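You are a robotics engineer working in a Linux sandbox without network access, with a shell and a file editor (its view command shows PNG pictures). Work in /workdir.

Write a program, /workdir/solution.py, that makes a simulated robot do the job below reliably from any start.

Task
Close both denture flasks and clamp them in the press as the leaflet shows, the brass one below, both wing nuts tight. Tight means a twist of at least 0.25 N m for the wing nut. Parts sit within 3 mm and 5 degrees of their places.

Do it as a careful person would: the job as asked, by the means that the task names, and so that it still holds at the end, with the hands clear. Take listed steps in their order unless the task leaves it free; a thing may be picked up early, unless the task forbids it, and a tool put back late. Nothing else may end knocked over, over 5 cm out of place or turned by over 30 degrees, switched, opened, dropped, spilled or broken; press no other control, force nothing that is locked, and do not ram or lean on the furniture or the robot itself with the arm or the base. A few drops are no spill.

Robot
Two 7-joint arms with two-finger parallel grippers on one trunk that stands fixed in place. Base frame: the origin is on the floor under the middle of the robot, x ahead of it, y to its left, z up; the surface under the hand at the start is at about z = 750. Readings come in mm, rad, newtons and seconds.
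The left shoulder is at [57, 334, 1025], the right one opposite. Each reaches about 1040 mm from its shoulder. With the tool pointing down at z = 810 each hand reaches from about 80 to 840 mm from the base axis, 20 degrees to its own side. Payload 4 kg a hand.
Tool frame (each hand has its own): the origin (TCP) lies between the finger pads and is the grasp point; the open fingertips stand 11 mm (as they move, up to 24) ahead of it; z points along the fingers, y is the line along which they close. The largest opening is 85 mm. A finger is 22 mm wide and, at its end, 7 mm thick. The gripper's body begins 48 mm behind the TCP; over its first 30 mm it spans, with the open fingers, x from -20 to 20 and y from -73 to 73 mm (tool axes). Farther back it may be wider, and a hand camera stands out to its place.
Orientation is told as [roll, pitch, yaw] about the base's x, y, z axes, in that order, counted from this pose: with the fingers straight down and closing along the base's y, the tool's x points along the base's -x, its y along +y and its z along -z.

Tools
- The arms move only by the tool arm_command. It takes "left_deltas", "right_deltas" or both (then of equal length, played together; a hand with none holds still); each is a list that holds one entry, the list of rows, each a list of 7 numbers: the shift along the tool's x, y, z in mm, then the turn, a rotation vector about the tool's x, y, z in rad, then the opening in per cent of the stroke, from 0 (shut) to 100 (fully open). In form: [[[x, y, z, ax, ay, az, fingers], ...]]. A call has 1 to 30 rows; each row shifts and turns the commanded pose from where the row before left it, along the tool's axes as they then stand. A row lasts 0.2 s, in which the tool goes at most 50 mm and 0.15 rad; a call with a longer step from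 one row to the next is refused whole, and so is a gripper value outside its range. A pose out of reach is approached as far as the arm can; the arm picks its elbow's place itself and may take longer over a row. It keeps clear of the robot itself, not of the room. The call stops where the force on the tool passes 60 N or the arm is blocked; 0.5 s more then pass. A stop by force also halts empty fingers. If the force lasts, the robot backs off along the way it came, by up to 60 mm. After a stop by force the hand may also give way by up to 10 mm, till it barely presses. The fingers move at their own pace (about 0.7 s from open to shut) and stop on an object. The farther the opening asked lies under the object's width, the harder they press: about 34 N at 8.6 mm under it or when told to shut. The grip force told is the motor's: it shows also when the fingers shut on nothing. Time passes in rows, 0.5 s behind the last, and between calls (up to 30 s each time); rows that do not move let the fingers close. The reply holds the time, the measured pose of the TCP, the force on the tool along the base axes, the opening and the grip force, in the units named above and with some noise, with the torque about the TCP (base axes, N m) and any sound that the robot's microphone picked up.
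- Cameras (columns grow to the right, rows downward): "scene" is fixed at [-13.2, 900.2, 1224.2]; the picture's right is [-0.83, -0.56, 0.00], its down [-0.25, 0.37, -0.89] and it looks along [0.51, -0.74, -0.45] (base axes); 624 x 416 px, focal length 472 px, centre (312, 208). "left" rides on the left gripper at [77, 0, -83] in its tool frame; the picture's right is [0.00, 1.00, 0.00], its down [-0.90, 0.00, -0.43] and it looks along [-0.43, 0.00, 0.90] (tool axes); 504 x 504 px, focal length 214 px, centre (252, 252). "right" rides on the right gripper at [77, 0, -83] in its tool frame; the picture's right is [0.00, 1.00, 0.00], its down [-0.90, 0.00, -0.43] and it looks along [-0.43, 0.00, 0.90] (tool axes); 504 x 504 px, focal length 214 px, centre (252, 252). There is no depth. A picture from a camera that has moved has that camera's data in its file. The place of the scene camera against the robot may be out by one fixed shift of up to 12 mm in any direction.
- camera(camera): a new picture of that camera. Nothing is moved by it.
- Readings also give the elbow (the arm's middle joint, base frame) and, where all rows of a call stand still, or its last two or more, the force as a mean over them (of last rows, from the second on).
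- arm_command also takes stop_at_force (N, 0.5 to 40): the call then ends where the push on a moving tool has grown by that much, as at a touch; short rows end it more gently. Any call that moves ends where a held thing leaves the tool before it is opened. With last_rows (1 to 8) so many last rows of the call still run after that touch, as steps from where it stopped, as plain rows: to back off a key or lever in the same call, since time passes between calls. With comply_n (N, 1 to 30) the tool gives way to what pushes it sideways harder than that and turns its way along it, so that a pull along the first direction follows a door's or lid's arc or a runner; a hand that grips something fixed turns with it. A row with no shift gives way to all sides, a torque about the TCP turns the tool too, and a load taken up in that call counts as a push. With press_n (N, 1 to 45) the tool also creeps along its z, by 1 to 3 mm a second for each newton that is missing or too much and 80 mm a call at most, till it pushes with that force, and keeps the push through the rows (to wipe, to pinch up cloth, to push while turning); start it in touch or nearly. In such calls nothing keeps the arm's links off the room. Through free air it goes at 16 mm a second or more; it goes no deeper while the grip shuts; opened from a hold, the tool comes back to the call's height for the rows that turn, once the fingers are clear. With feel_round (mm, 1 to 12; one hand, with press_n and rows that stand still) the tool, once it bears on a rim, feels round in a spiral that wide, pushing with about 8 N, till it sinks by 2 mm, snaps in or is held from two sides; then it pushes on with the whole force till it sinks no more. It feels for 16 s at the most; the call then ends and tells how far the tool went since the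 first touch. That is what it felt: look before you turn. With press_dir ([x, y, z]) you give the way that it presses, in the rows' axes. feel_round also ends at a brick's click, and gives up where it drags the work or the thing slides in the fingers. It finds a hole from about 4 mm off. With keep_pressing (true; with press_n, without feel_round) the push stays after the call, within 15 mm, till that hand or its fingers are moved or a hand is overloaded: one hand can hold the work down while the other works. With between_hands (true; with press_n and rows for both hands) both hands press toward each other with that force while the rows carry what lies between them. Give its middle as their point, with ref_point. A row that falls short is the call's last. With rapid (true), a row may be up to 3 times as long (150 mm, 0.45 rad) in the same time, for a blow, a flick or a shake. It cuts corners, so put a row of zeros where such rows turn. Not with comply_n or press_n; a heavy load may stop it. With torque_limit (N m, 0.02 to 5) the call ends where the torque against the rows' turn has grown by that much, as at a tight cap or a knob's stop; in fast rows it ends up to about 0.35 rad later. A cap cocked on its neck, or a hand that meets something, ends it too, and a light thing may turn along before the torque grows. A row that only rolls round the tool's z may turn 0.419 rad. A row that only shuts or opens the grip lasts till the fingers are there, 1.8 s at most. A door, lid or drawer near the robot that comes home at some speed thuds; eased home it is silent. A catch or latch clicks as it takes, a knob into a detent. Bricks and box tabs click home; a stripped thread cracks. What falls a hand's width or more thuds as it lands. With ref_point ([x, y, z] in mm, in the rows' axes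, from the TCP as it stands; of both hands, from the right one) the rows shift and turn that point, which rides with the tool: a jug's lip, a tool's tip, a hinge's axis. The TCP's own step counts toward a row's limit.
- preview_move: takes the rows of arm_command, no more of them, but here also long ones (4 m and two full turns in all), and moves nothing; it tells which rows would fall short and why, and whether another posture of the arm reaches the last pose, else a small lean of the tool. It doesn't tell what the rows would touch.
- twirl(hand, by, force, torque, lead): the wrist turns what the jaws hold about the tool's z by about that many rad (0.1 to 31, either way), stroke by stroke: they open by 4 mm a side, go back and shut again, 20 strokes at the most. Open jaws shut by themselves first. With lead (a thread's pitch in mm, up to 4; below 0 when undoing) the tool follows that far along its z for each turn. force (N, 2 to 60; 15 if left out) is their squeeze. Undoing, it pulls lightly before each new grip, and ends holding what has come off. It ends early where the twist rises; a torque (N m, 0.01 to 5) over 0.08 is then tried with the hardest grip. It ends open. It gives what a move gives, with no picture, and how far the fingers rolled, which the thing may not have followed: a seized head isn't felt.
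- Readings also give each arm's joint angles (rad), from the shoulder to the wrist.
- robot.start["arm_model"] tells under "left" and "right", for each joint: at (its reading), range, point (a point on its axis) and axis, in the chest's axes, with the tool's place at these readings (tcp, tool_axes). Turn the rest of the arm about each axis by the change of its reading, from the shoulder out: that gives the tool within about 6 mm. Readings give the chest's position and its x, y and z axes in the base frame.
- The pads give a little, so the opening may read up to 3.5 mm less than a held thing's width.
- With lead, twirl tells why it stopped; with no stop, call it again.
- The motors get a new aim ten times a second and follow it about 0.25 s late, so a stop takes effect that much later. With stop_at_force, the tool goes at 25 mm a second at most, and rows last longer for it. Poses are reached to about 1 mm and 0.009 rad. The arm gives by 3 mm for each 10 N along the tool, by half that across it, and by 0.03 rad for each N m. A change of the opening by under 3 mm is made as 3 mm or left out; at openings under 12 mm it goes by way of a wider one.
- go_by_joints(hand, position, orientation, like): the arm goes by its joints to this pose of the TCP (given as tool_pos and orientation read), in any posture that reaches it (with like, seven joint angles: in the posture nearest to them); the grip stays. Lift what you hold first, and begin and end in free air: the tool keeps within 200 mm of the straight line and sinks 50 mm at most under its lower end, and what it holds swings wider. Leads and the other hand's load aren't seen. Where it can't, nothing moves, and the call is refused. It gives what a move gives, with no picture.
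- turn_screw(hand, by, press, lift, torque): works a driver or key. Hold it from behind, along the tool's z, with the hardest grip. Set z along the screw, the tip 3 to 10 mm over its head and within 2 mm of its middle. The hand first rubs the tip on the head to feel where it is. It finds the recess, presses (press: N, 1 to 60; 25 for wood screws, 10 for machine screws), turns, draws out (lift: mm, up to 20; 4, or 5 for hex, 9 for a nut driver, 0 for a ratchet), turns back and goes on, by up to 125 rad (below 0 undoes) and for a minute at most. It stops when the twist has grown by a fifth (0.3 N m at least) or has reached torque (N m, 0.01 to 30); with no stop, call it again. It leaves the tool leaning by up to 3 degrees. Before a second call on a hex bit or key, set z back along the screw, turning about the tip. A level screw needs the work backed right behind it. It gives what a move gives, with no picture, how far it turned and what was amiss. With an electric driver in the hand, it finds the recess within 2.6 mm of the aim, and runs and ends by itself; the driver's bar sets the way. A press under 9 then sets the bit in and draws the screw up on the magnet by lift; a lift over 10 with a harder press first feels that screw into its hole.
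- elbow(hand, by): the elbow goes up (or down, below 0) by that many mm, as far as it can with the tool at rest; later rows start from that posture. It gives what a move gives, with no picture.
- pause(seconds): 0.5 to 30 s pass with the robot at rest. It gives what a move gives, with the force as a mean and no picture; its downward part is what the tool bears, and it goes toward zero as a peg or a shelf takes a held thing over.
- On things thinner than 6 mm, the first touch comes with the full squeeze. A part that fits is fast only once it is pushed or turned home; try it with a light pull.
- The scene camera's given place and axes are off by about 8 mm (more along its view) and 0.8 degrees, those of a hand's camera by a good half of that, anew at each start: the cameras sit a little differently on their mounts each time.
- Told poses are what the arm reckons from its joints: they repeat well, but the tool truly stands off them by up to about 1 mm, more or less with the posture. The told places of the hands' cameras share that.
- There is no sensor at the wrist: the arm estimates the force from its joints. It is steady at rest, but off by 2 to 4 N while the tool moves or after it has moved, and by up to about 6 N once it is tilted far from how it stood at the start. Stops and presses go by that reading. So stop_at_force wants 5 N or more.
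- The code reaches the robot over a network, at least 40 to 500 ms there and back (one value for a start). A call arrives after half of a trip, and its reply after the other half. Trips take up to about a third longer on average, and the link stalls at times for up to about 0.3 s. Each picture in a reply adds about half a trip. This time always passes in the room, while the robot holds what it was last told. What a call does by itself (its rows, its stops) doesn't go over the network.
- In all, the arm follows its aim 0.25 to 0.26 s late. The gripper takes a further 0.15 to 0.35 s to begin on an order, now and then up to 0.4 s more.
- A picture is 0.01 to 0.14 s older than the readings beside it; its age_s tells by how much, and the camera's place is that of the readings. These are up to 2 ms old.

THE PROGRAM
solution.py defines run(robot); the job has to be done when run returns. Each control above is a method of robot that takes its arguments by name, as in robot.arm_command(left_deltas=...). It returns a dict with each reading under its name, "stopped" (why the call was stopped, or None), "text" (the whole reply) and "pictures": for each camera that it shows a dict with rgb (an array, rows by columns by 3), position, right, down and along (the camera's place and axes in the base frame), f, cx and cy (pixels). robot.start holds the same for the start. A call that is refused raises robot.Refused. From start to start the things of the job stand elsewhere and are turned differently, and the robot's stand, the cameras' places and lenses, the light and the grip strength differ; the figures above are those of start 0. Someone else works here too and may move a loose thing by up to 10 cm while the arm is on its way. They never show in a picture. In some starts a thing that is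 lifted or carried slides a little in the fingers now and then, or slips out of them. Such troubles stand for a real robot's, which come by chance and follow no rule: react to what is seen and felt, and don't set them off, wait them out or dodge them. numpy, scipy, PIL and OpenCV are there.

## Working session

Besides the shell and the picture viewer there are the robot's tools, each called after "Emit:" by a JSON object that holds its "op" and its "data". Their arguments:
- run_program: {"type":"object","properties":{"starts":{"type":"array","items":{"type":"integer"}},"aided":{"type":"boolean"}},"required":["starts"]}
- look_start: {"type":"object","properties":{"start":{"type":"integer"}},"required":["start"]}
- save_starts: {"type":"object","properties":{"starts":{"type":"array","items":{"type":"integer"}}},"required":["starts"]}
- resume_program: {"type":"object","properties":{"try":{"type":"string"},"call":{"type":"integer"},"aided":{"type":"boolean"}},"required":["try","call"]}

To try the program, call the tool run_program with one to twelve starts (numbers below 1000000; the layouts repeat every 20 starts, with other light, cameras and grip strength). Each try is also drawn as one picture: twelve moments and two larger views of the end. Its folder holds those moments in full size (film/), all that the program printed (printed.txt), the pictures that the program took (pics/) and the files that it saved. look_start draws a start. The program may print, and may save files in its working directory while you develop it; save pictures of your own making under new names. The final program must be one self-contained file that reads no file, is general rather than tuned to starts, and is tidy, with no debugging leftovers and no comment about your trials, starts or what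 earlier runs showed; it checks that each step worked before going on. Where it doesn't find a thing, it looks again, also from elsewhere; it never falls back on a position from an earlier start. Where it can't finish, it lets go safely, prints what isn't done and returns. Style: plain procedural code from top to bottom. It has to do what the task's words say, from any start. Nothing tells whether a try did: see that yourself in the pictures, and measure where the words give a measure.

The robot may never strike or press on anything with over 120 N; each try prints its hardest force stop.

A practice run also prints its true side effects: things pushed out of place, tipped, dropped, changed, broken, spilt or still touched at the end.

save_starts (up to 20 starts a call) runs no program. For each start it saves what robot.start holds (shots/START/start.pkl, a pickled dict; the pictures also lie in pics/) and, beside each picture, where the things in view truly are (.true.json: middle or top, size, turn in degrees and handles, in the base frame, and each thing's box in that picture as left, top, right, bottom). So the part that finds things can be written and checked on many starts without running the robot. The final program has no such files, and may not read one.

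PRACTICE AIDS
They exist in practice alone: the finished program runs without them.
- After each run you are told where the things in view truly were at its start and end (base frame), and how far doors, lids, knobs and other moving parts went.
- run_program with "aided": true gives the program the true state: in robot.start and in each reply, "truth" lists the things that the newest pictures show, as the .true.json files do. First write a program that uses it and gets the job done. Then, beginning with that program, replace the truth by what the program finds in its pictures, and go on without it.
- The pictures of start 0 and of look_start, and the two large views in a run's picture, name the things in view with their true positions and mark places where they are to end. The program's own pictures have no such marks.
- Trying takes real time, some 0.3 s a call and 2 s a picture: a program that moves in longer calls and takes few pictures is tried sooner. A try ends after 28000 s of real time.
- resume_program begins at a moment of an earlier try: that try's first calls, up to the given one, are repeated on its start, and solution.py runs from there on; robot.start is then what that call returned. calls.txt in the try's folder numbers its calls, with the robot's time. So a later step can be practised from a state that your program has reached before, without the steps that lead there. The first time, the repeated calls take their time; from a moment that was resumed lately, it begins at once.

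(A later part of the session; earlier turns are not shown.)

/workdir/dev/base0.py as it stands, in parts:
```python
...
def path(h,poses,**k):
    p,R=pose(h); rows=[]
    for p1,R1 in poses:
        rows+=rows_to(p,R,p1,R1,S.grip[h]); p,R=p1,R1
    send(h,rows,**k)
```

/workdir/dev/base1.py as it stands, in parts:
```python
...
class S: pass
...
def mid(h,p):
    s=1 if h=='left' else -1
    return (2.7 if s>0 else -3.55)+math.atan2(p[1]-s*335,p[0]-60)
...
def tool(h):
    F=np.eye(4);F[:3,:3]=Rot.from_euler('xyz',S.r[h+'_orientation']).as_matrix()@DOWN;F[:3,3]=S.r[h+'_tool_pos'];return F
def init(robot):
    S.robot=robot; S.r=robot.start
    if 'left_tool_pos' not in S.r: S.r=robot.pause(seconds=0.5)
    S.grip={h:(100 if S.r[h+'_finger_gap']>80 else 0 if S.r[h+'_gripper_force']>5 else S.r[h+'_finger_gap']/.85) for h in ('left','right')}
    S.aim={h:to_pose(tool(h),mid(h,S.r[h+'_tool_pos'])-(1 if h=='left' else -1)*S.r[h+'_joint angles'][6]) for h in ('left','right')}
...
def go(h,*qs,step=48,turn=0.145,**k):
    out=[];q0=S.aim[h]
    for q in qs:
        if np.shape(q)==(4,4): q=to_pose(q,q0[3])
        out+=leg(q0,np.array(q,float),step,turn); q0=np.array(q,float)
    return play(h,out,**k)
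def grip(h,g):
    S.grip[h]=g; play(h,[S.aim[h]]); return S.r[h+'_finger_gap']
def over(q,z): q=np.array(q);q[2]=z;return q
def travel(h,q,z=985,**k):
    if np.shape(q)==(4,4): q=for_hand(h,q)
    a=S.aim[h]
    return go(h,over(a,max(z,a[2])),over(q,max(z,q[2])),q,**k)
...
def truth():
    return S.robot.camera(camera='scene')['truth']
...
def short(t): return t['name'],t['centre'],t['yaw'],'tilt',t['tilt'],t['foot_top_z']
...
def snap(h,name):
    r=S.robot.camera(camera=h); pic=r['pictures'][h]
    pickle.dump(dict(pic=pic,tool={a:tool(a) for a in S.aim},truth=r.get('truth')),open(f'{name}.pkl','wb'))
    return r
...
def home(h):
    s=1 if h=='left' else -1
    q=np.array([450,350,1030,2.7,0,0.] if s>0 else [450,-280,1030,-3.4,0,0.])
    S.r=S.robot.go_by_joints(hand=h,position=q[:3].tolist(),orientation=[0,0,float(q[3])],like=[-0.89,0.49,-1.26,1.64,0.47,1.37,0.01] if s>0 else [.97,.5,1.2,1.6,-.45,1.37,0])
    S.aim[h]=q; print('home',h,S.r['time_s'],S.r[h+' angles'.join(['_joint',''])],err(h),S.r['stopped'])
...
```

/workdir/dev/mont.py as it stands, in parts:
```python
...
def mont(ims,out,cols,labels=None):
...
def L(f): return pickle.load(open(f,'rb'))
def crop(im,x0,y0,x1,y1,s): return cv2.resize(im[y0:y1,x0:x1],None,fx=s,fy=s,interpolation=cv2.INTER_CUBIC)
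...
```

Emit:
{"op": "resume_program", "data": {"try": "016_start6", "call": 143, "aided": true}}

```text
start 6: the program ran to its end; ended at 304 s after 52 calls; force stops 1, the hardest at 60 N; side effects: flasks nut is still touched; picture: runs/017_start6/film.png
truly, at the start (base frame, mm): flask press middle [582.0, 105.0, 843.0], turned -97.0 degrees; brass flask bottom middle [342.0, 421.0, 778.0], turned -17.0 degrees; brass flask ring middle [599.0, 493.0, 775.0], turned -172.0 degrees; brass flask lid middle [580.0, 309.0, 766.0], turned 144.0 degrees; alloy flask bottom middle [388.0, -60.0, 778.0], turned -47.0 degrees; alloy flask ring middle [613.0, -83.0, 775.0], turned 75.0 degrees; alloy flask lid middle [651.0, -298.0, 766.0], turned 158.0 degrees; pressure bar middle [370.0, -229.0, 764.0], turned 92.0 degrees; press spring middle [354.0, 192.0, 761.0], turned -159.0 degrees; press spring middle [469.0, 109.0, 761.0], turned -1.0 degrees; wing nut middle [333.0, 66.0, 763.0], turned -72.0 degrees; wing nut middle [340.0, 289.0, 771.0], turned 162.0 degrees; left flask board middle [480.0, 396.0, 760.0], turned -93.0 degrees; right flask board middle [505.0, -171.0, 758.0], turned -89.0 degrees; flask press leaflet middle [822.0, 99.0, 883.0], turned -84.0 degrees
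truly, at the end (base frame, mm): flask press middle [582.0, 105.0, 843.0], turned -97.0 degrees; brass flask bottom middle [582.0, 105.0, 786.0], turned -97.0 degrees; brass flask ring middle [583.0, 105.0, 807.0], turned -97.0 degrees; brass flask lid middle [583.0, 105.0, 826.0], turned 83.0 degrees; alloy flask bottom middle [584.0, 105.0, 848.0], turned -97.0 degrees; alloy flask ring middle [583.0, 105.0, 869.0], turned 83.0 degrees; alloy flask lid middle [582.0, 105.0, 888.0], turned 83.0 degrees; pressure bar middle [582.0, 105.0, 896.0], turned 83.0 degrees; press spring middle [573.0, 41.0, 913.0], turned -160.0 degrees; press spring middle [469.0, 109.0, 761.0], turned -1.0 degrees; wing nut middle [333.0, 66.0, 763.0], turned -72.0 degrees; wing nut middle [589.0, 168.0, 949.0], turned -135.0 degrees; flask press leaflet middle [822.0, 99.0, 883.0], turned -84.0 degrees; right flask board middle [507.0, -170.0, 758.0], turned -89.0 degrees; left flask board middle [480.0, 396.0, 760.0], turned -93.0 degrees
home right 240.0 [0.979, 0.363, 1.183, 1.682, -0.346, 1.332, 0.007] [ 0.1 -0.1 -0.1 -0.  -0.   0. ] None
gap 20.4 ([-0.8, 0.6, -0.6], [-0.12, -0.07, 0.03], 46.8) ([-0.1, 0.0, -0.3], [0.0, 0.06, 0.06], 20.4)
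([-1.0, 1.1, 0.4], [-0.04, -0.1, 0.17], 20.4) [-0.2   -0.177  0.482 -0.    -0.001  0.002]
('press spring', [575.0, 41.0, 953.0], -160.0, 'tilt', 0, [942.0, 964.0]) [574.20036202  41.47704629 902.        ]
down [573.2, 40.8, 934.7] [573.2  41.8 934.2] ([-1.1, -1.3, 5.2], [-0.03, -0.01, 0.03], 20.4)
('press spring', [573.0, 41.0, 913.0], -160.0, 'tilt', 0, [902.0, 924.0])
('press spring', [573.0, 41.0, 913.0], -160.0, 'tilt', 0, [902.0, 924.0])
gap 0.0 ([0.1, 4.2, 29.8], [0.16, -2.32, 0.42], 47.2) ([-0.3, -0.6, -0.8], [0.1, 0.1, 0.06], 0.0)
([0.3, -0.7, -0.1], [0.25, -0.02, 0.27], 0.0) [-0.3    0.177  0.682  0.004 -0.002 -0.004]
('press spring', [573.0, 41.0, 913.0], -160.0, 'tilt', 0, [902.0, 924.0]) [589.79963798 168.52295371 902.        ]
down [606.0, 295.7, 931.6] [606.3 296.2 934.2] ([1.2, 1.5, 0.2], [-0.14, 0.24, 0.21], 0.0)
('press spring', [573.0, 41.0, 913.0], -160.0, 'tilt', 0, [902.0, 924.0])
('press spring', [573.0, 41.0, 913.0], -160.0, 'tilt', 0, [902.0, 924.0])
gap 20.8 ([-0.5, 0.6, -0.3], [0.06, -0.04, 0.1], 46.8) ([0.3, 1.0, -1.3], [-0.03, -0.07, 0.17], 20.8)
([-1.2, 1.2, 0.6], [-0.04, -0.15, 0.08], 20.8) [-0.2   -0.423  1.082  0.    -0.     0.003]
('wing nut', [590.0, 169.0, 954.0], -135.0, 'tilt', 0, [941.0, 967.0]) [589.79963798 168.52295371 936.        ]
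STOP stopped in row 6 (left hand): the force on the tool changed by as much []
down [589.2, 167.1, 967.0] [589.4 167.6 965.2] ([-1.4, 1.2, 1.0], [0.03, -0.13, 0.19], 20.8)
('wing nut', [589.0, 168.0, 949.0], -135.0, 'tilt', 0, [936.0, 962.0])
```

```bash
cd /workdir; cat dev/base1.py > solution.py; cat >> solution.py <<'EOF'
def near(name,p): return min([t for t in truth() if t['name']==name],key=lambda t:np.linalg.norm(np.array(t['centre'])-p))
def run(robot):
    init(robot); h='left'; S.grip[h]=0
    c=(590,168,950); n='wing nut'
    def roll(a,g,**k):
        m=math.ceil(abs(a)/.4)
        S.r=robot.arm_command(left_deltas=[[[0,0,0,0,0,a/m,g]]*m],**k)
        print(round(a,2),g,S.r['time_s'],S.r[h+'_tool_pos'],S.r[h+'_orientation'],S.r[h+'_wrist_force'],S.r[h+'_moment'],S.r[h+'_finger_gap'],S.r['stopped'],[(k,v) for k,v in S.r.items() if not k.startswith(('left_','right_','chest','text','time','pict','truth','stopped'))])
    for i in range(3):
        roll(math.pi/3,0,press_n=6,torque_limit=.3); print(short(near(n,c)))
    for j in range(3):
        roll(1e-4,70); roll(1e-4,70)
        robot.arm_command(left_deltas=[[[0,0,-24,0,0,0,70]]]); print(short(near(n,c)))
        roll(-math.pi,70); robot.arm_command(left_deltas=[[[0,0,24,0,0,0,70]]]); roll(1e-4,0);roll(1e-4,0)
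        roll(math.pi,0,press_n=5,torque_limit=.3); print(short(near(n,c)))
    snap(h,'nut2')
EOF
```

```text
(no output)
```

Emit:
{"op": "resume_program", "data": {"try": "017_start6", "call": 195, "aided": true}}

```text
start 6: the program ran to its end; ended at 362 s after 37 calls; force stops 0; side effects: flasks press is still touched; picture: runs/018_start6/film.png
truly, at the start (base frame, mm): flask press middle [582.0, 105.0, 843.0], turned -97.0 degrees; brass flask bottom middle [342.0, 421.0, 778.0], turned -17.0 degrees; brass flask ring middle [599.0, 493.0, 775.0], turned -172.0 degrees; brass flask lid middle [580.0, 309.0, 766.0], turned 144.0 degrees; alloy flask bottom middle [388.0, -60.0, 778.0], turned -47.0 degrees; alloy flask ring middle [613.0, -83.0, 775.0], turned 75.0 degrees; alloy flask lid middle [651.0, -298.0, 766.0], turned 158.0 degrees; pressure bar middle [370.0, -229.0, 764.0], turned 92.0 degrees; press spring middle [354.0, 192.0, 761.0], turned -159.0 degrees; press spring middle [469.0, 109.0, 761.0], turned -1.0 degrees; wing nut middle [333.0, 66.0, 763.0], turned -72.0 degrees; wing nut middle [340.0, 289.0, 771.0], turned 162.0 degrees; left flask board middle [480.0, 396.0, 760.0], turned -93.0 degrees; right flask board middle [505.0, -171.0, 758.0], turned -89.0 degrees; flask press leaflet middle [822.0, 99.0, 883.0], turned -84.0 degrees
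truly, at the end (base frame, mm): flask press middle [582.0, 105.0, 843.0], turned -97.0 degrees; brass flask bottom middle [582.0, 105.0, 786.0], turned -97.0 degrees; brass flask ring middle [583.0, 105.0, 807.0], turned -97.0 degrees; brass flask lid middle [583.0, 105.0, 826.0], turned 83.0 degrees; alloy flask bottom middle [584.0, 105.0, 848.0], turned -97.0 degrees; alloy flask ring middle [583.0, 105.0, 869.0], turned 83.0 degrees; alloy flask lid middle [582.0, 105.0, 888.0], turned 83.0 degrees; pressure bar middle [582.0, 105.0, 896.0], turned 83.0 degrees; press spring middle [573.0, 41.0, 913.0], turned -160.0 degrees; press spring middle [469.0, 109.0, 761.0], turned -1.0 degrees; wing nut middle [333.0, 66.0, 763.0], turned -72.0 degrees; wing nut middle [515.0, 209.0, 760.0], turned 53.0 degrees; flask press leaflet middle [822.0, 99.0, 883.0], turned -84.0 degrees; right flask board middle [507.0, -170.0, 758.0], turned -89.0 degrees; left flask board middle [480.0, 396.0, 760.0], turned -93.0 degrees
t at 60 N')]
0.0 0 336.9 [589.1, 168.4, 960.4] [0.002, 0.0, -2.356] [-0.5, 2.2, 0.3] [0.0, -0.11, 0.05] 0.0 stopped in row 1 (left hand): the held thing left the tool; the commanded pose is now the measured one [("left joints allow a turn about the tool's z of", [4.712, -2.618]), ('hardest press of base, trunk or arm so far', '57 N'), ('stops so far', '2, the hardest at 60 N')]
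3.14 0 344.8 [589.2, 167.7, 960.6] [-0.003, -0.003, 0.783] [-0.7, -1.7, 4.8] [0.22, 0.04, 0.1] 0.0 None [("left joints allow a turn about the tool's z of", [1.571, -5.76]), ('hardest press of base, trunk or arm so far', '57 N'), ('stops so far', '2, the hardest at 60 N')]
('wing nut', [515.0, 209.0, 760.0], 53.0, 'tilt', 90, [744.0, 777.0])
0.0 70 346.8 [589.0, 168.5, 958.0] [-0.007, -0.004, 0.789] [0.1, 0.5, -0.2] [0.14, -0.13, 0.03] 60.1 None [("left joints allow a turn about the tool's z of", [1.571, -5.76]), ('hardest press of base, trunk or arm so far', '57 N'), ('stops so far', '2, the hardest at 60 N')]
0.0 70 347.6 [589.1, 168.5, 958.0] [-0.007, -0.004, 0.789] [0.0, 0.5, -0.1] [0.14, -0.14, 0.03] 60.1 None [("left joints allow a turn about the tool's z of", [1.571, -5.76]), ('hardest press of base, trunk or arm so far', '57 N'), ('stops so far', '2, the hardest at 60 N')]
('wing nut', [515.0, 209.0, 760.0], 53.0, 'tilt', 90, [744.0, 777.0])
-3.14 70 351.9 [589.2, 168.4, 982.0] [0.007, 0.005, -2.353] [-1.2, 0.0, -0.5] [0.17, -0.01, 0.04] 60.1 None [("left joints allow a turn about the tool's z of", [4.014, -2.618]), ('hardest press of base, trunk or arm so far', '57 N'), ('stops so far', '2, the hardest at 60 N')]
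0.0 0 354.2 [588.7, 169.3, 957.1] [0.0, 0.0, -2.358] [-1.7, 2.1, 1.4] [0.07, 0.17, 0.22] 9.6 None [("left joints allow a turn about the tool's z of", [4.712, -2.618]), ('hardest press of base, trunk or arm so far', '57 N'), ('stops so far', '2, the hardest at 60 N')]
0.0 0 354.9 [588.7, 169.3, 957.1] [0.0, 0.0, -2.358] [-1.8, 2.3, 1.3] [0.0, 0.17, 0.22] 9.6 None [("left joints allow a turn about the tool's z of", [4.712, -2.618]), ('hardest press of base, trunk or arm so far', '57 N'), ('stops so far', '2, the hardest at 60 N')]
3.14 0 361.4 [588.4, 168.9, 954.8] [-0.004, -0.003, 0.789] [-2.7, 2.6, 5.8] [0.18, 0.19, 0.12] 9.6 None [("left joints allow a turn about the tool's z of", [1.571, -5.76]), ('hardest press of base, trunk or arm so far', '57 N'), ('stops so far', '2, the hardest at 60 N')]
('wing nut', [515.0, 209.0, 760.0], 53.0, 'tilt', 90, [744.0, 777.0])
```

```bash
cd /workdir; cut -c1-260 runs/018_start6/printed.txt | head -24; python3 -c "
import sys; sys.path.insert(0,'dev')
from mont import *
ns='spring0 nut0 nut1'.split()
ims=[L(f'runs/017_start6/{n}.pkl')['pic']['rgb'] for n in ns]+[L(f'runs/016_start6/{n}.pkl')['pic']['rgb'] for n in 'bar_above alloy_flask_bottom_above alloy_flask_ring_above'.split()]
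mont(ims,'view/a.png',3)
"
```

```text
1.05 0 305.7 [589.6, 166.9, 967.0] [0.0, 0.005, 2.88] [-0.2, 1.0, 5.5] [-0.15, 0.0, 0.05] 20.8 None [("left joints allow a turn about the tool's z of", [3.84, -3.491]), ('hardest press of base, trunk or arm so far', '57 N'), ('stops so far', '2, the hardest at
('wing nut', [590.0, 166.0, 949.0], 165.0, 'tilt', 1, [936.0, 962.0])
1.05 0 309.0 [589.6, 167.3, 966.9] [-0.002, 0.0, 1.834] [-1.1, -0.9, 4.2] [0.31, 0.04, 0.19] 20.8 None [("left joints allow a turn about the tool's z of", [2.793, -4.538]), ('hardest press of base, trunk or arm so far', '57 N'), ('stops so far', '2, the hardes
('wing nut', [589.0, 166.0, 949.0], 105.0, 'tilt', 0, [936.0, 962.0])
1.05 0 311.2 [589.4, 167.8, 966.9] [-0.004, 0.0, 0.785] [-1.0, 1.2, 5.9] [0.09, 0.0, 0.13] 20.8 None [("left joints allow a turn about the tool's z of", [1.745, -5.585]), ('hardest press of base, trunk or arm so far', '57 N'), ('stops so far', '2, the hardest 
('wing nut', [588.0, 167.0, 949.0], 45.0, 'tilt', 0, [936.0, 962.0])
0.0 70 313.1 [589.2, 167.9, 964.1] [-0.002, 0.001, 0.785] [0.0, 0.8, 1.5] [-0.03, -0.01, 0.26] 59.5 None [("left joints allow a turn about the tool's z of", [1.745, -5.585]), ('hardest press of base, trunk or arm so far', '57 N'), ('stops so far', '2, the hard
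0.0 70 313.8 [589.2, 167.9, 964.1] [-0.002, 0.001, 0.785] [-0.1, 0.7, 1.5] [-0.02, -0.02, 0.26] 59.5 None [("left joints allow a turn about the tool's z of", [1.745, -5.585]), ('hardest press of base, trunk or arm so far', '57 N'), ('stops so far', '2, the har
('wing nut', [588.0, 152.0, 926.0], 82.0, 'tilt', 86, [901.0, 952.0])
-3.14 70 317.6 [589.5, 166.6, 987.9] [0.002, 0.0, -2.351] [-0.2, 1.2, 0.0] [-0.12, 0.06, 0.28] 59.5 None [("left joints allow a turn about the tool's z of", [4.014, -2.618]), ('hardest press of base, trunk or arm so far', '57 N'), ('stops so far', '2, the hard
0.0 0 320.1 [589.4, 168.1, 963.7] [0.0, -0.002, -2.354] [0.5, -1.0, 0.6] [0.19, 0.23, 0.16] 0.0 None [("left joints allow a turn about the tool's z of", [4.712, -2.618]), ('heard', 'thud'), ('hardest press of base, trunk or arm so far', '57 N'), ('stops so far
0.0 0 320.8 [589.4, 168.1, 963.7] [0.0, -0.002, -2.354] [0.4, -1.0, 0.6] [0.17, 0.21, 0.17] 0.0 None [("left joints allow a turn about the tool's z of", [4.712, -2.618]), ('hardest press of base, trunk or arm so far', '57 N'), ('stops so far', '2, the hardest 
3.14 0 326.2 [589.4, 167.0, 960.8] [0.002, 0.002, 0.78] [-2.2, -0.1, 6.6] [0.25, 0.07, 0.15] 0.0 None [("left joints allow a turn about the tool's z of", [1.571, -5.76]), ('hardest press of base, trunk or arm so far', '57 N'), ('stops so far', '2, the hardest 
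('wing nut', [515.0, 209.0, 760.0], 53.0, 'tilt', 90, [744.0, 777.0])
0.0 70 328.1 [589.2, 167.6, 957.9] [0.003, 0.002, 0.782] [0.0, -0.8, 0.0] [0.32, -0.11, 0.15] 59.5 None [("left joints allow a turn about the tool's z of", [1.571, -5.76]), ('hardest press of base, trunk or arm so far', '57 N'), ('stops so far', '2, the hardes
0.0 70 328.8 [589.2, 167.6, 957.9] [0.005, 0.002, 0.782] [0.0, -0.7, 0.1] [0.29, -0.09, 0.16] 59.5 None [("left joints allow a turn about the tool's z of", [1.571, -5.76]), ('hardest press of base, trunk or arm so far', '57 N'), ('stops so far', '2, the hardes
('wing nut', [515.0, 209.0, 760.0], 53.0, 'tilt', 90, [744.0, 777.0])
-3.14 70 333.4 [589.1, 167.6, 982.5] [0.003, 0.0, -2.355] [-0.5, 2.1, 0.3] [-0.07, -0.07, 0.05] 59.5 None [("left joints allow a turn about the tool's z of", [4.014, -2.618]), ('hardest press of base, trunk or arm so far', '57 N'), ('stops so far', '2, the har
0.0 0 335.9 [589.2, 168.5, 960.4] [0.002, 0.0, -2.356] [-1.3, 3.1, 4.5] [0.04, -0.09, 0.05] 0.0 None [("left joints allow a turn about the tool's z of", [4.712, -2.618]), ('hardest press of base, trunk or arm so far', '57 N'), ('stops so far', '2, the hardest 
0.0 0 336.9 [589.1, 168.4, 960.4] [0.002, 0.0, -2.356] [-0.5, 2.2, 0.3] [0.0, -0.11, 0.05] 0.0 stopped in row 1 (left hand): the held thing left the tool; the commanded pose is now the measured one [("left joints allow a turn about the tool's z of", [4.712, -2
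3.14 0 344.8 [589.2, 167.7, 960.6] [-0.003, -0.003, 0.783] [-0.7, -1.7, 4.8] [0.22, 0.04, 0.1] 0.0 None [("left joints allow a turn about the tool's z of", [1.571, -5.76]), ('hardest press of base, trunk or arm so far', '57 N'), ('stops so far', '2, the hardes
('wing nut', [515.0, 209.0, 760.0], 53.0, 'tilt', 90, [744.0, 777.0])
0.0 70 346.8 [589.0, 168.5, 958.0] [-0.007, -0.004, 0.789] [0.1, 0.5, -0.2] [0.14, -0.13, 0.03] 60.1 None [("left joints allow a turn about the tool's z of", [1.571, -5.76]), ('hardest press of base, trunk or arm so far', '57 N'), ('stops so far', '2, the hard
0.0 70 347.6 [589.1, 168.5, 958.0] [-0.007, -0.004, 0.789] [0.0, 0.5, -0.1] [0.14, -0.14, 0.03] 60.1 None [("left joints allow a turn about the tool's z of", [1.571, -5.76]), ('hardest press of base, trunk or arm so far', '57 N'), ('stops so far', '2, the hard
```

View /workdir/view/a.png

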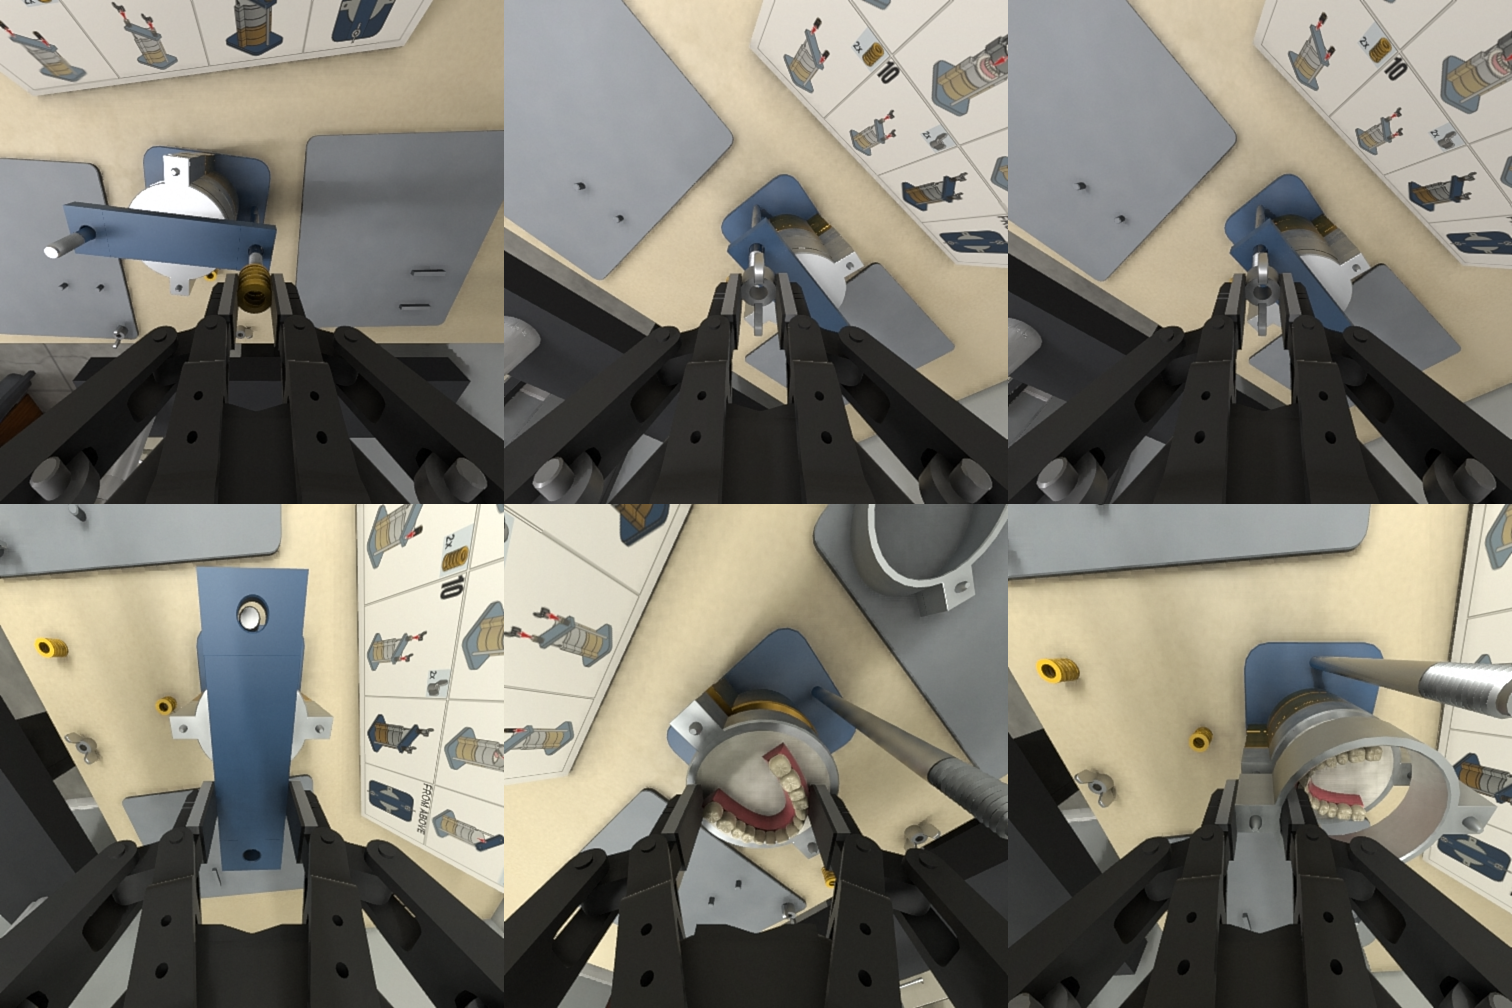

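```bash
cd /workdir; cat dev/base1.py > solution.py; cat >> solution.py <<'EOF'
def near(name,p): return min([t for t in truth() if t['name']==name],key=lambda t:np.linalg.norm(np.array(t['centre'])-p))
def run(robot):
    init(robot); h='left'; S.grip[h]=0
    c=(590,168,950); n='wing nut'
    def show(): print(S.r['time_s'],S.r[h+'_tool_pos'],S.r[h+'_orientation'][2],S.r[h+'_wrist_force'],S.r[h+'_moment'][2],S.r[h+'_finger_gap'],S.r['stopped'],[(k,v) for k,v in S.r.items() if not k.startswith(('left','right_','chest','text','time','pict','truth','stop','hardest'))])
    def roll(a,g,**k):
        m=math.ceil(abs(a)/.4)
        S.r=robot.arm_command(left_deltas=[[[0,0,0,0,0,a/m,g]]*m],**k); show()
    S.r=robot.arm_command(left_deltas=[[[0,0,0,0,0,0,0]]*2],press_n=8,feel_round=3); print(S.r['text'][-900:]); print(short(near(n,c)))
    for i in range(3):
        roll(math.pi/3,0,press_n=6,torque_limit=.3); print(short(near(n,c)))
EOF
```

```text
(no output)
```

Emit:
{"op": "resume_program", "data": {"try": "017_start6", "call": 195, "aided": true}}

```text
start 6: the program ran to its end; ended at 321 s after 8 calls; force stops 0; side effects: flasks nut is still touched; picture: runs/019_start6/film.png
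truly, at the start (base frame, mm): flask press middle [582.0, 105.0, 843.0], turned -97.0 degrees; brass flask bottom middle [342.0, 421.0, 778.0], turned -17.0 degrees; brass flask ring middle [599.0, 493.0, 775.0], turned -172.0 degrees; brass flask lid middle [580.0, 309.0, 766.0], turned 144.0 degrees; alloy flask bottom middle [388.0, -60.0, 778.0], turned -47.0 degrees; alloy flask ring middle [613.0, -83.0, 775.0], turned 75.0 degrees; alloy flask lid middle [651.0, -298.0, 766.0], turned 158.0 degrees; pressure bar middle [370.0, -229.0, 764.0], turned 92.0 degrees; press spring middle [354.0, 192.0, 761.0], turned -159.0 degrees; press spring middle [469.0, 109.0, 761.0], turned -1.0 degrees; wing nut middle [333.0, 66.0, 763.0], turned -72.0 degrees; wing nut middle [340.0, 289.0, 771.0], turned 162.0 degrees; left flask board middle [480.0, 396.0, 760.0], turned -93.0 degrees; right flask board middle [505.0, -171.0, 758.0], turned -89.0 degrees; flask press leaflet middle [822.0, 99.0, 883.0], turned -84.0 degrees
truly, at the end (base frame, mm): flask press middle [582.0, 105.0, 843.0], turned -97.0 degrees; brass flask bottom middle [582.0, 105.0, 786.0], turned -97.0 degrees; brass flask ring middle [582.0, 105.0, 807.0], turned -97.0 degrees; brass flask lid middle [583.0, 105.0, 826.0], turned 83.0 degrees; alloy flask bottom middle [583.0, 105.0, 848.0], turned -97.0 degrees; alloy flask ring middle [583.0, 105.0, 869.0], turned 83.0 degrees; alloy flask lid middle [582.0, 105.0, 888.0], turned 83.0 degrees; pressure bar middle [582.0, 106.0, 896.0], turned 83.0 degrees; press spring middle [574.0, 39.0, 913.0], turned -159.0 degrees; press spring middle [469.0, 109.0, 761.0], turned -1.0 degrees; wing nut middle [333.0, 66.0, 763.0], turned -72.0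 degrees; wing nut middle [590.0, 171.0, 945.0], turned 45.0 degrees; flask press leaflet middle [822.0, 99.0, 883.0], turned -84.0 degrees; right flask board middle [507.0, -170.0, 758.0], turned -89.0 degrees; left flask board middle [480.0, 396.0, 760.0], turned -93.0 degrees
gripper_force: 43.8
left_joint angles: [0.007, 0.709, -0.567, 1.206, 0.374, 1.325, -1.344]
left_elbow: [331.0, 334.8, 1347.1]
right_tool_pos: [450.2, -279.8, 1029.8]
right_orientation: [0.0, 0.0, 2.885]
right_wrist_force: [2.4, 0.3, -0.9]
right_mean force: [1.74, 0.44, -1.28]
right_moment: [-0.14, 0.49, 0.18]
right_finger_gap: 55.6
right_gripper_force: 0.0
right_joint angles: [0.979, 0.363, 1.182, 1.681, -0.344, 1.332, 0.005]
right_elbow: [153.9, -207.0, 1416.2]
left joints allow a turn about the tool's z of: [4.887, -2.618]
the left tool went since the first touch: [0.3, 3.1, -3.4]
chest position: [-0.1, 0.1, 1024.9]
chest axes: [[1.0, 0.0, 0.0], [0.0, 1.0, 0.0], [0.0, 0.0, 1.0]]
hardest press of base, trunk or arm so far: 57 N
stops so far: 2, the hardest at 60 N
stopped in row 2 (left hand): it sank and bears again, or is held from two sides; the commanded pose is now the measured one
('wing nut', [590.0, 171.0, 946.0], -136.0, 'tilt', 0, [933.0, 959.0])
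316.6 [589.2, 171.0, 963.3] 2.884 [-2.5, 2.0, 7.1] 0.14 20.8 None []
('wing nut', [590.0, 171.0, 946.0], 164.0, 'tilt', 0, [933.0, 959.0])
318.8 [589.8, 171.5, 963.0] 1.838 [-0.4, 2.6, 4.2] 0.08 20.8 None []
('wing nut', [590.0, 171.0, 945.0], 104.0, 'tilt', 0, [932.0, 958.0])
321.0 [590.6, 171.5, 962.7] 0.796 [1.2, 1.0, 5.6] 0.15 20.8 None []
('wing nut', [590.0, 171.0, 945.0], 45.0, 'tilt', 0, [932.0, 958.0])
```

```bash
cd /workdir
cat dev/base1.py > solution.py; cat >> solution.py <<'EOF'
def near(name,p): return min([t for t in truth() if t['name']==name],key=lambda t:np.linalg.norm(np.array(t['centre'])-p))
def run(robot):
    init(robot); h='left'; S.grip[h]=0
    c=(574,39,950); n='wing nut'
    def show(s): print(s,S.r['time_s'],S.r[h+'_tool_pos'],S.r[h+'_orientation'][2],S.r[h+'_wrist_force'],S.r[h+'_moment'][2],S.r[h+'_finger_gap'],(S.r['stopped'] or '')[:70],[(k,v) for k,v in S.r.items() if not k.startswith(('left','right_','chest','text','time','pict','truth','stop','hardest'))])
    def rolls(a,g):
        m=math.ceil(abs(a)/.4); return [[0,0,0,0,0,a/m,g]]*m
    q=np.array([573.7,39.3,975,math.pi*1.25,0,0]); go(h,over(S.aim[h],975),q)
    go(h,over(q,961),step=3,stop_at_force=7); show('down'); print(short(near(n,c)))
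    S.r=robot.arm_command(left_deltas=[rolls(math.pi,0)],press_n=5,torque_limit=.3); show('first')
    for i in range(18):
        S.r=robot.arm_command(left_deltas=[[[0,0,0,0,0,0,72]]+rolls(-math.pi,72)+[[0,0,.75 if i else -.7,0,0,0,72],[0,0,0,0,0,0,0]]])
        m0=S.r[h+'_moment'][2]; g=S.r[h+'_finger_gap']
        S.r=robot.arm_command(left_deltas=[rolls(math.pi,0)],torque_limit=.3); show((i,m0,g))
        if i%3==0 or S.r['stopped']: print(short(near(n,c)))
        if S.r['stopped']: break
    for i in range(8):
        S.r=robot.arm_command(left_deltas=[rolls(.15,0)],torque_limit=.5); show('more'); print(near(n,c)['yaw'])
        if abs(S.r[h+'_moment'][2])>.8: break
EOF
```

```text
(no output)
```

Emit:
{"op": "resume_program", "data": {"try": "017_start6", "call": 195, "aided": true}}

```text
start 6: the program ran to its end; ended at 434 s after 51 calls; force stops 0; side effects: flasks nut is still touched; picture: runs/020_start6/film.png
truly, at the start (base frame, mm): flask press middle [582.0, 105.0, 843.0], turned -97.0 degrees; brass flask bottom middle [342.0, 421.0, 778.0], turned -17.0 degrees; brass flask ring middle [599.0, 493.0, 775.0], turned -172.0 degrees; brass flask lid middle [580.0, 309.0, 766.0], turned 144.0 degrees; alloy flask bottom middle [388.0, -60.0, 778.0], turned -47.0 degrees; alloy flask ring middle [613.0, -83.0, 775.0], turned 75.0 degrees; alloy flask lid middle [651.0, -298.0, 766.0], turned 158.0 degrees; pressure bar middle [370.0, -229.0, 764.0], turned 92.0 degrees; press spring middle [354.0, 192.0, 761.0], turned -159.0 degrees; press spring middle [469.0, 109.0, 761.0], turned -1.0 degrees; wing nut middle [333.0, 66.0, 763.0], turned -72.0 degrees; wing nut middle [340.0, 289.0, 771.0], turned 162.0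 degrees; left flask board middle [480.0, 396.0, 760.0], turned -93.0 degrees; right flask board middle [505.0, -171.0, 758.0], turned -89.0 degrees; flask press leaflet middle [822.0, 99.0, 883.0], turned -84.0 degrees
truly, at the end (base frame, mm): flask press middle [582.0, 105.0, 843.0], turned -97.0 degrees; brass flask bottom middle [582.0, 105.0, 786.0], turned -97.0 degrees; brass flask ring middle [583.0, 105.0, 807.0], turned -97.0 degrees; brass flask lid middle [583.0, 105.0, 826.0], turned 83.0 degrees; alloy flask bottom middle [584.0, 105.0, 848.0], turned -97.0 degrees; alloy flask ring middle [583.0, 105.0, 869.0], turned 83.0 degrees; alloy flask lid middle [582.0, 105.0, 888.0], turned 83.0 degrees; pressure bar middle [582.0, 105.0, 899.0], turned 83.0 degrees; press spring middle [574.0, 39.0, 911.0], turned -160.0 degrees; press spring middle [469.0, 109.0, 761.0], turned -1.0 degrees; wing nut middle [333.0, 66.0, 763.0], turned -72.0 degrees; wing nut middle [573.0, 40.0, 936.0], turned -80.0 degrees; flask press leaflet middle [822.0, 99.0, 883.0], turned -84.0 degrees; right flask board middle [507.0, -170.0, 758.0], turned -89.0 degrees; left flask board middle [480.0, 396.0, 760.0], turned -93.0 degrees
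down 307.0 [573.3, 39.5, 964.1] -2.356 [-0.3, 0.8, 5.8] 0.25 20.8  []
('wing nut', [573.0, 40.0, 946.0], -136.0, 'tilt', 0, [933.0, 959.0])
first 312.4 [574.2, 40.2, 963.3] 0.789 [0.8, 1.2, 4.4] 0.3 20.8  []
(0, 0.15, 20.8) 321.2 [573.9, 40.2, 961.0] 0.787 [-0.2, -0.3, -1.6] 0.14 20.8  []
('wing nut', [573.0, 40.0, 944.0], -136.0, 'tilt', 0, [931.0, 957.0])
(1, 0.16, 20.8) 329.9 [573.8, 39.9, 961.1] 0.786 [-2.5, -1.0, 0.9] 0.02 20.8  []
(2, 0.24, 20.8) 337.8 [573.8, 40.1, 959.3] 0.783 [-3.2, -1.7, 0.2] 0.24 20.8  []
(3, 0.08, 20.8) 345.8 [573.5, 39.9, 958.5] 0.782 [-1.4, -1.3, -0.1] 0.12 20.8  []
('wing nut', [573.0, 40.0, 942.0], 43.0, 'tilt', 0, [929.0, 955.0])
(4, 0.11, 20.8) 353.9 [573.7, 40.1, 957.4] 0.782 [-1.4, -1.3, 0.9] 0.29 20.8  []
(5, 0.13, 20.8) 363.1 [574.0, 40.2, 956.6] 0.784 [3.1, 1.9, -1.9] 0.01 20.8  []
(6, 0.09, 20.8) 372.2 [574.3, 40.4, 957.1] 0.784 [-1.0, 2.4, 0.0] 0.09 20.8  []
('wing nut', [573.0, 40.0, 940.0], -138.0, 'tilt', 0, [927.0, 953.0])
(7, 0.21, 20.8) 380.2 [573.7, 39.8, 954.7] 0.784 [-3.1, -2.3, 0.9] 0.24 20.8  []
(8, 0.11, 20.8) 388.2 [573.6, 39.8, 954.6] 0.784 [-2.5, -1.0, 1.2] 0.12 20.8  []
(9, 0.02, 20.8) 399.0 [573.9, 40.1, 953.5] 0.789 [-1.2, 0.2, -2.1] 0.25 20.8  []
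('wing nut', [573.0, 40.0, 938.0], 40.0, 'tilt', 0, [925.0, 951.0])
(10, 0.18, 20.8) 408.3 [573.7, 39.8, 953.9] 0.785 [-4.3, 3.9, 0.2] 0.22 20.8  []
(11, 0.2, 20.8) 417.4 [574.1, 40.1, 952.1] 0.782 [-5.8, 1.1, 0.1] 0.18 20.8  []
(12, 0.14, 20.8) 426.6 [573.9, 39.4, 951.4] 2.337 [2.1, 0.0, 0.1] 0.06 20.4 stopped in row 5 (left hand): the torque grew by the amount asked; the []
('wing nut', [573.0, 40.0, 936.0], -26.0, 'tilt', 0, [923.0, 949.0])
more 427.5 [573.7, 39.4, 951.4] 2.196 [0.1, -0.9, 0.6] 0.48 20.8  []
-34.0
more 428.3 [573.7, 39.4, 951.3] 2.042 [0.6, 0.8, 1.2] 0.36 20.8  []
-34.0
more 429.2 [573.6, 39.6, 951.3] 1.897 [-1.5, 0.4, 1.1] 0.3 20.8  []
-38.0
more 430.0 [573.6, 39.6, 951.3] 1.749 [-0.9, 0.3, 0.5] 0.28 20.8  []
-46.0
more 430.9 [573.6, 39.6, 951.3] 1.6 [-0.5, -0.5, 0.0] 0.63 20.8  []
-55.0
more 432.0 [573.8, 39.4, 951.3] 1.452 [0.2, 0.6, 1.2] 0.5 20.8  []
-63.0
more 432.8 [573.7, 39.4, 951.3] 1.302 [-0.4, -0.2, 0.0] 0.45 20.8  []
-71.0
more 433.7 [573.7, 39.5, 951.2] 1.15 [-0.4, -0.1, 0.0] 0.54 20.8  []
-80.0
```

```bash
cd /workdir; cut -c1-200 runs/020_start6/printed.txt | head -40
```

```text
down 307.0 [573.3, 39.5, 964.1] -2.356 [-0.3, 0.8, 5.8] 0.25 20.8  []
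('wing nut', [573.0, 40.0, 946.0], -136.0, 'tilt', 0, [933.0, 959.0])
first 312.4 [574.2, 40.2, 963.3] 0.789 [0.8, 1.2, 4.4] 0.3 20.8  []
(0, 0.15, 20.8) 321.2 [573.9, 40.2, 961.0] 0.787 [-0.2, -0.3, -1.6] 0.14 20.8  []
('wing nut', [573.0, 40.0, 944.0], -136.0, 'tilt', 0, [931.0, 957.0])
(1, 0.16, 20.8) 329.9 [573.8, 39.9, 961.1] 0.786 [-2.5, -1.0, 0.9] 0.02 20.8  []
(2, 0.24, 20.8) 337.8 [573.8, 40.1, 959.3] 0.783 [-3.2, -1.7, 0.2] 0.24 20.8  []
(3, 0.08, 20.8) 345.8 [573.5, 39.9, 958.5] 0.782 [-1.4, -1.3, -0.1] 0.12 20.8  []
('wing nut', [573.0, 40.0, 942.0], 43.0, 'tilt', 0, [929.0, 955.0])
(4, 0.11, 20.8) 353.9 [573.7, 40.1, 957.4] 0.782 [-1.4, -1.3, 0.9] 0.29 20.8  []
(5, 0.13, 20.8) 363.1 [574.0, 40.2, 956.6] 0.784 [3.1, 1.9, -1.9] 0.01 20.8  []
(6, 0.09, 20.8) 372.2 [574.3, 40.4, 957.1] 0.784 [-1.0, 2.4, 0.0] 0.09 20.8  []
('wing nut', [573.0, 40.0, 940.0], -138.0, 'tilt', 0, [927.0, 953.0])
(7, 0.21, 20.8) 380.2 [573.7, 39.8, 954.7] 0.784 [-3.1, -2.3, 0.9] 0.24 20.8  []
(8, 0.11, 20.8) 388.2 [573.6, 39.8, 954.6] 0.784 [-2.5, -1.0, 1.2] 0.12 20.8  []
(9, 0.02, 20.8) 399.0 [573.9, 40.1, 953.5] 0.789 [-1.2, 0.2, -2.1] 0.25 20.8  []
('wing nut', [573.0, 40.0, 938.0], 40.0, 'tilt', 0, [925.0, 951.0])
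(10, 0.18, 20.8) 408.3 [573.7, 39.8, 953.9] 0.785 [-4.3, 3.9, 0.2] 0.22 20.8  []
(11, 0.2, 20.8) 417.4 [574.1, 40.1, 952.1] 0.782 [-5.8, 1.1, 0.1] 0.18 20.8  []
(12, 0.14, 20.8) 426.6 [573.9, 39.4, 951.4] 2.337 [2.1, 0.0, 0.1] 0.06 20.4 stopped in row 5 (left hand): the torque grew by the amount asked; the []
('wing nut', [573.0, 40.0, 936.0], -26.0, 'tilt', 0, [923.0, 949.0])
more 427.5 [573.7, 39.4, 951.4] 2.196 [0.1, -0.9, 0.6] 0.48 20.8  []
-34.0
more 428.3 [573.7, 39.4, 951.3] 2.042 [0.6, 0.8, 1.2] 0.36 20.8  []
-34.0
more 429.2 [573.6, 39.6, 951.3] 1.897 [-1.5, 0.4, 1.1] 0.3 20.8  []
-38.0
more 430.0 [573.6, 39.6, 951.3] 1.749 [-0.9, 0.3, 0.5] 0.28 20.8  []
-46.0
more 430.9 [573.6, 39.6, 951.3] 1.6 [-0.5, -0.5, 0.0] 0.63 20.8  []
-55.0
more 432.0 [573.8, 39.4, 951.3] 1.452 [0.2, 0.6, 1.2] 0.5 20.8  []
-63.0
more 432.8 [573.7, 39.4, 951.3] 1.302 [-0.4, -0.2, 0.0] 0.45 20.8  []
-71.0
more 433.7 [573.7, 39.5, 951.2] 1.15 [-0.4, -0.1, 0.0] 0.54 20.8  []
-80.0
```

```bash
cd /workdir
python3 -c "
import sys; sys.path.insert(0,'dev')
from mont import *
g=lambda n:L(f'runs/004_start0/{n}.pkl')['pic']['rgb']
ims=[crop(g('nut'),185,130,315,260,4),crop(g('nut_s'),190,195,320,325,4),crop(g('press_s2'),400,110,504,214,5),crop(g('spring'),185,130,315,260,4),crop(g('press_s'),340,0,470,130,4),crop(g('nut_s'),0,0,260,260,2)]
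mont(ims,'view/a.png',3)
"
```

```text
(no output)
```

View /workdir/view/a.png

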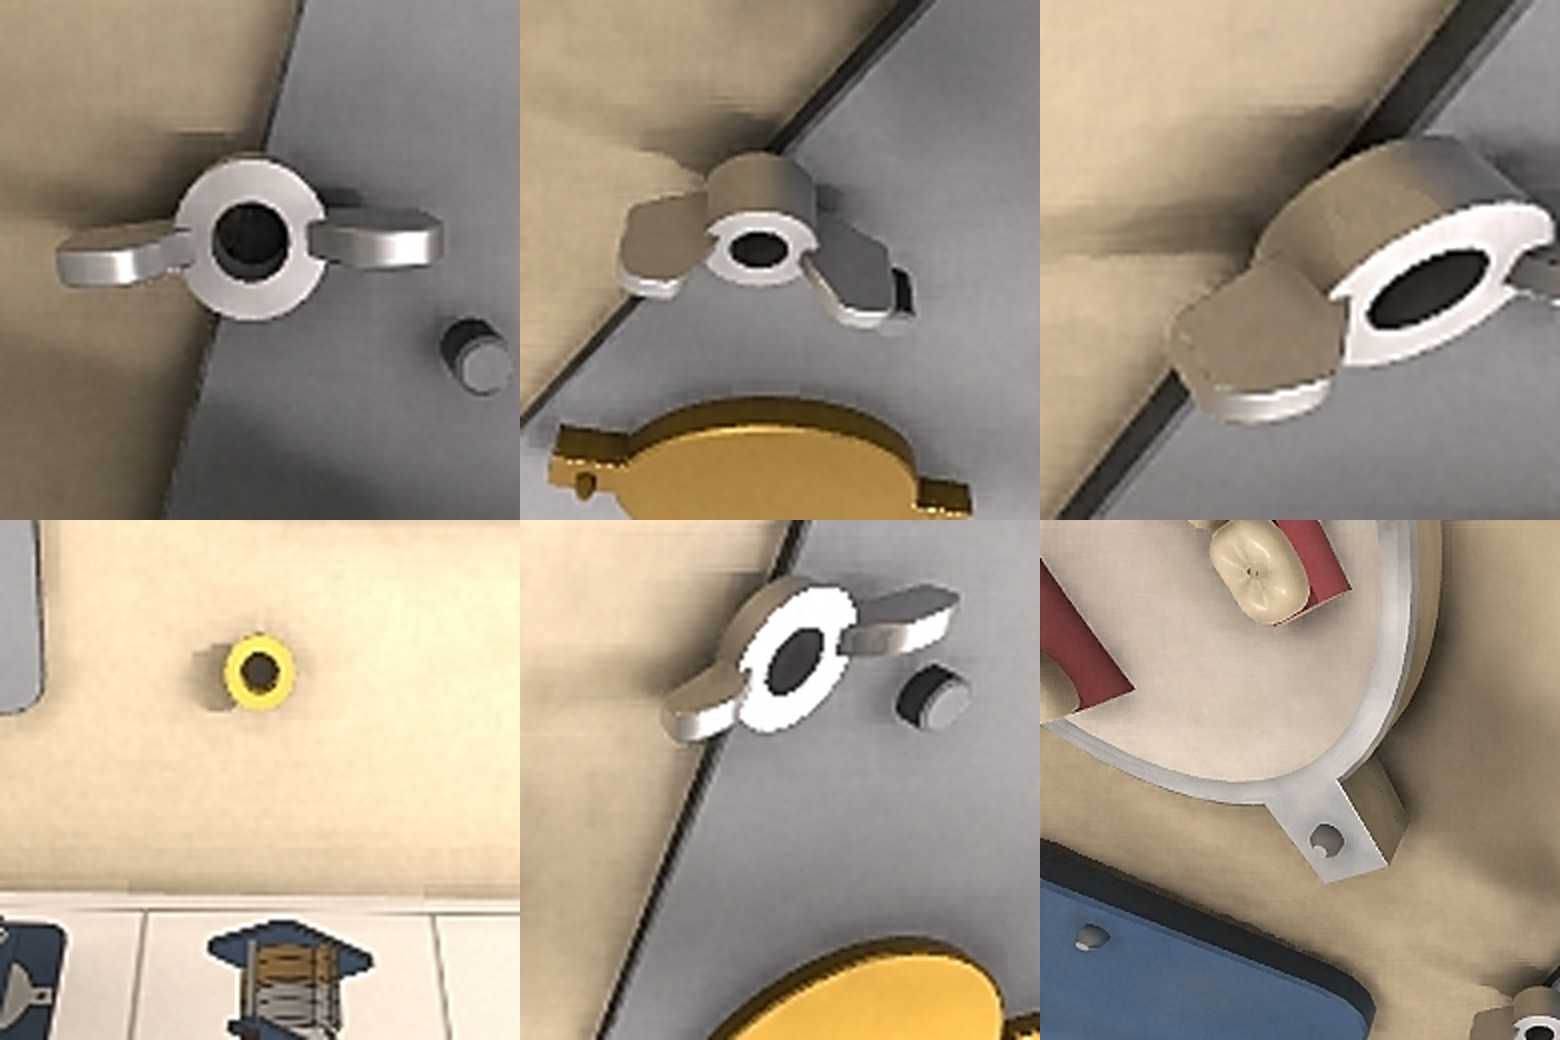

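```bash
cd /workdir; df -h . | tail -1; cat dev/base1.py > solution.py; cat >> solution.py <<'EOF'
def shot(h,name):
    r=S.robot.camera(camera=h)
    S.data.append(dict(name=name,hand=h,pic=r['pictures'][h],tool={a:tool(a) for a in S.aim},gap=S.r[h+'_finger_gap']))
def camq(h,c,yaw,z):
    "tool pose, straight down, with the camera over c"
    return np.array([c[0]+77*math.cos(yaw),c[1]+77*math.sin(yaw),z,yaw,0,0])
def clamp(h,q):
    s=np.array([60,335 if h=='left' else -335]); d=q[:2]-s; n=np.linalg.norm(d)
    hi=math.sqrt(712**2-(q[2]+309.5-1025)**2); q=q.copy(); q[:2]=s+d/n*np.clip(n,300,hi); return q
def run(robot):
    init(robot); S.data=[]
    tr={}
    for t in robot.start['truth']: tr[t['name'],tuple(t['centre'])]=t
    tr=list(tr.values())
    for h in S.aim: S.data.append(dict(name='start',hand=h,pic=robot.start['pictures'][h],tool={a:tool(a) for a in S.aim},gap=85))
    home('right'); home('left')
    P=[t for t in tr if t['name']=='flask press'][0]['centre']
    for h,s in (('left',1),('right',-1)):
        rest=S.aim[h].copy()
        for y in ((520,330) if s>0 else (-330,-140)):
            go(h,[470,y,1010,s*math.pi/2,0,0]); shot(h,'survey')
        for yaw in (s*1.2,s*2.9,s*4.6):
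            c=np.array(P[:2])-30*np.array([math.cos(yaw),math.sin(yaw)])
            go(h,clamp(h,camq(h,c,yaw,985))); shot(h,'press')
        go(h,[470,s*(330 if s>0 else 200),1010,s*1.5*math.pi,0,0]); shot(h,'survey')
        for t in tr:
            c=np.array(t['centre'])
            if 'board' in t['name'] or 'leaf' in t['name'] or t['name']=='flask press' or (c[1]>50)!=(s>0): continue
            if 'flask' in t['name'] and t['tilt']==0 and (c[0]+c[1])%2: continue
            if t['tilt']==0 and 'flask' not in t['name'] and (c[0]+c[1])%3: continue
            away=math.atan2(c[1]-P[1],c[0]-P[0]); z=860 if np.linalg.norm(c[:2]-P[:2])>200 else 950
            m=mid(h,c); 
            for k,yaw in enumerate((m-.8,m+.8)):
                q=clamp(h,camq(h,c[:2]-(55 if z<900 else 90)*np.array([math.cos(yaw),math.sin(yaw)]),yaw,z))
                if q[1]<-370: q[1]=-370
                if q[0]>660: q[0]=660
                if k: go(h,q)
                else: travel(h,q,z=965)
                shot(h,t['name'])
        travel(h,rest); 
    pickle.dump(dict(truth=tr,shots=S.data),open('data.pkl','wb'))
    print(len(S.data))
EOF
```

```text
/dev/vda        252G  1.7G   80G   3% /
```

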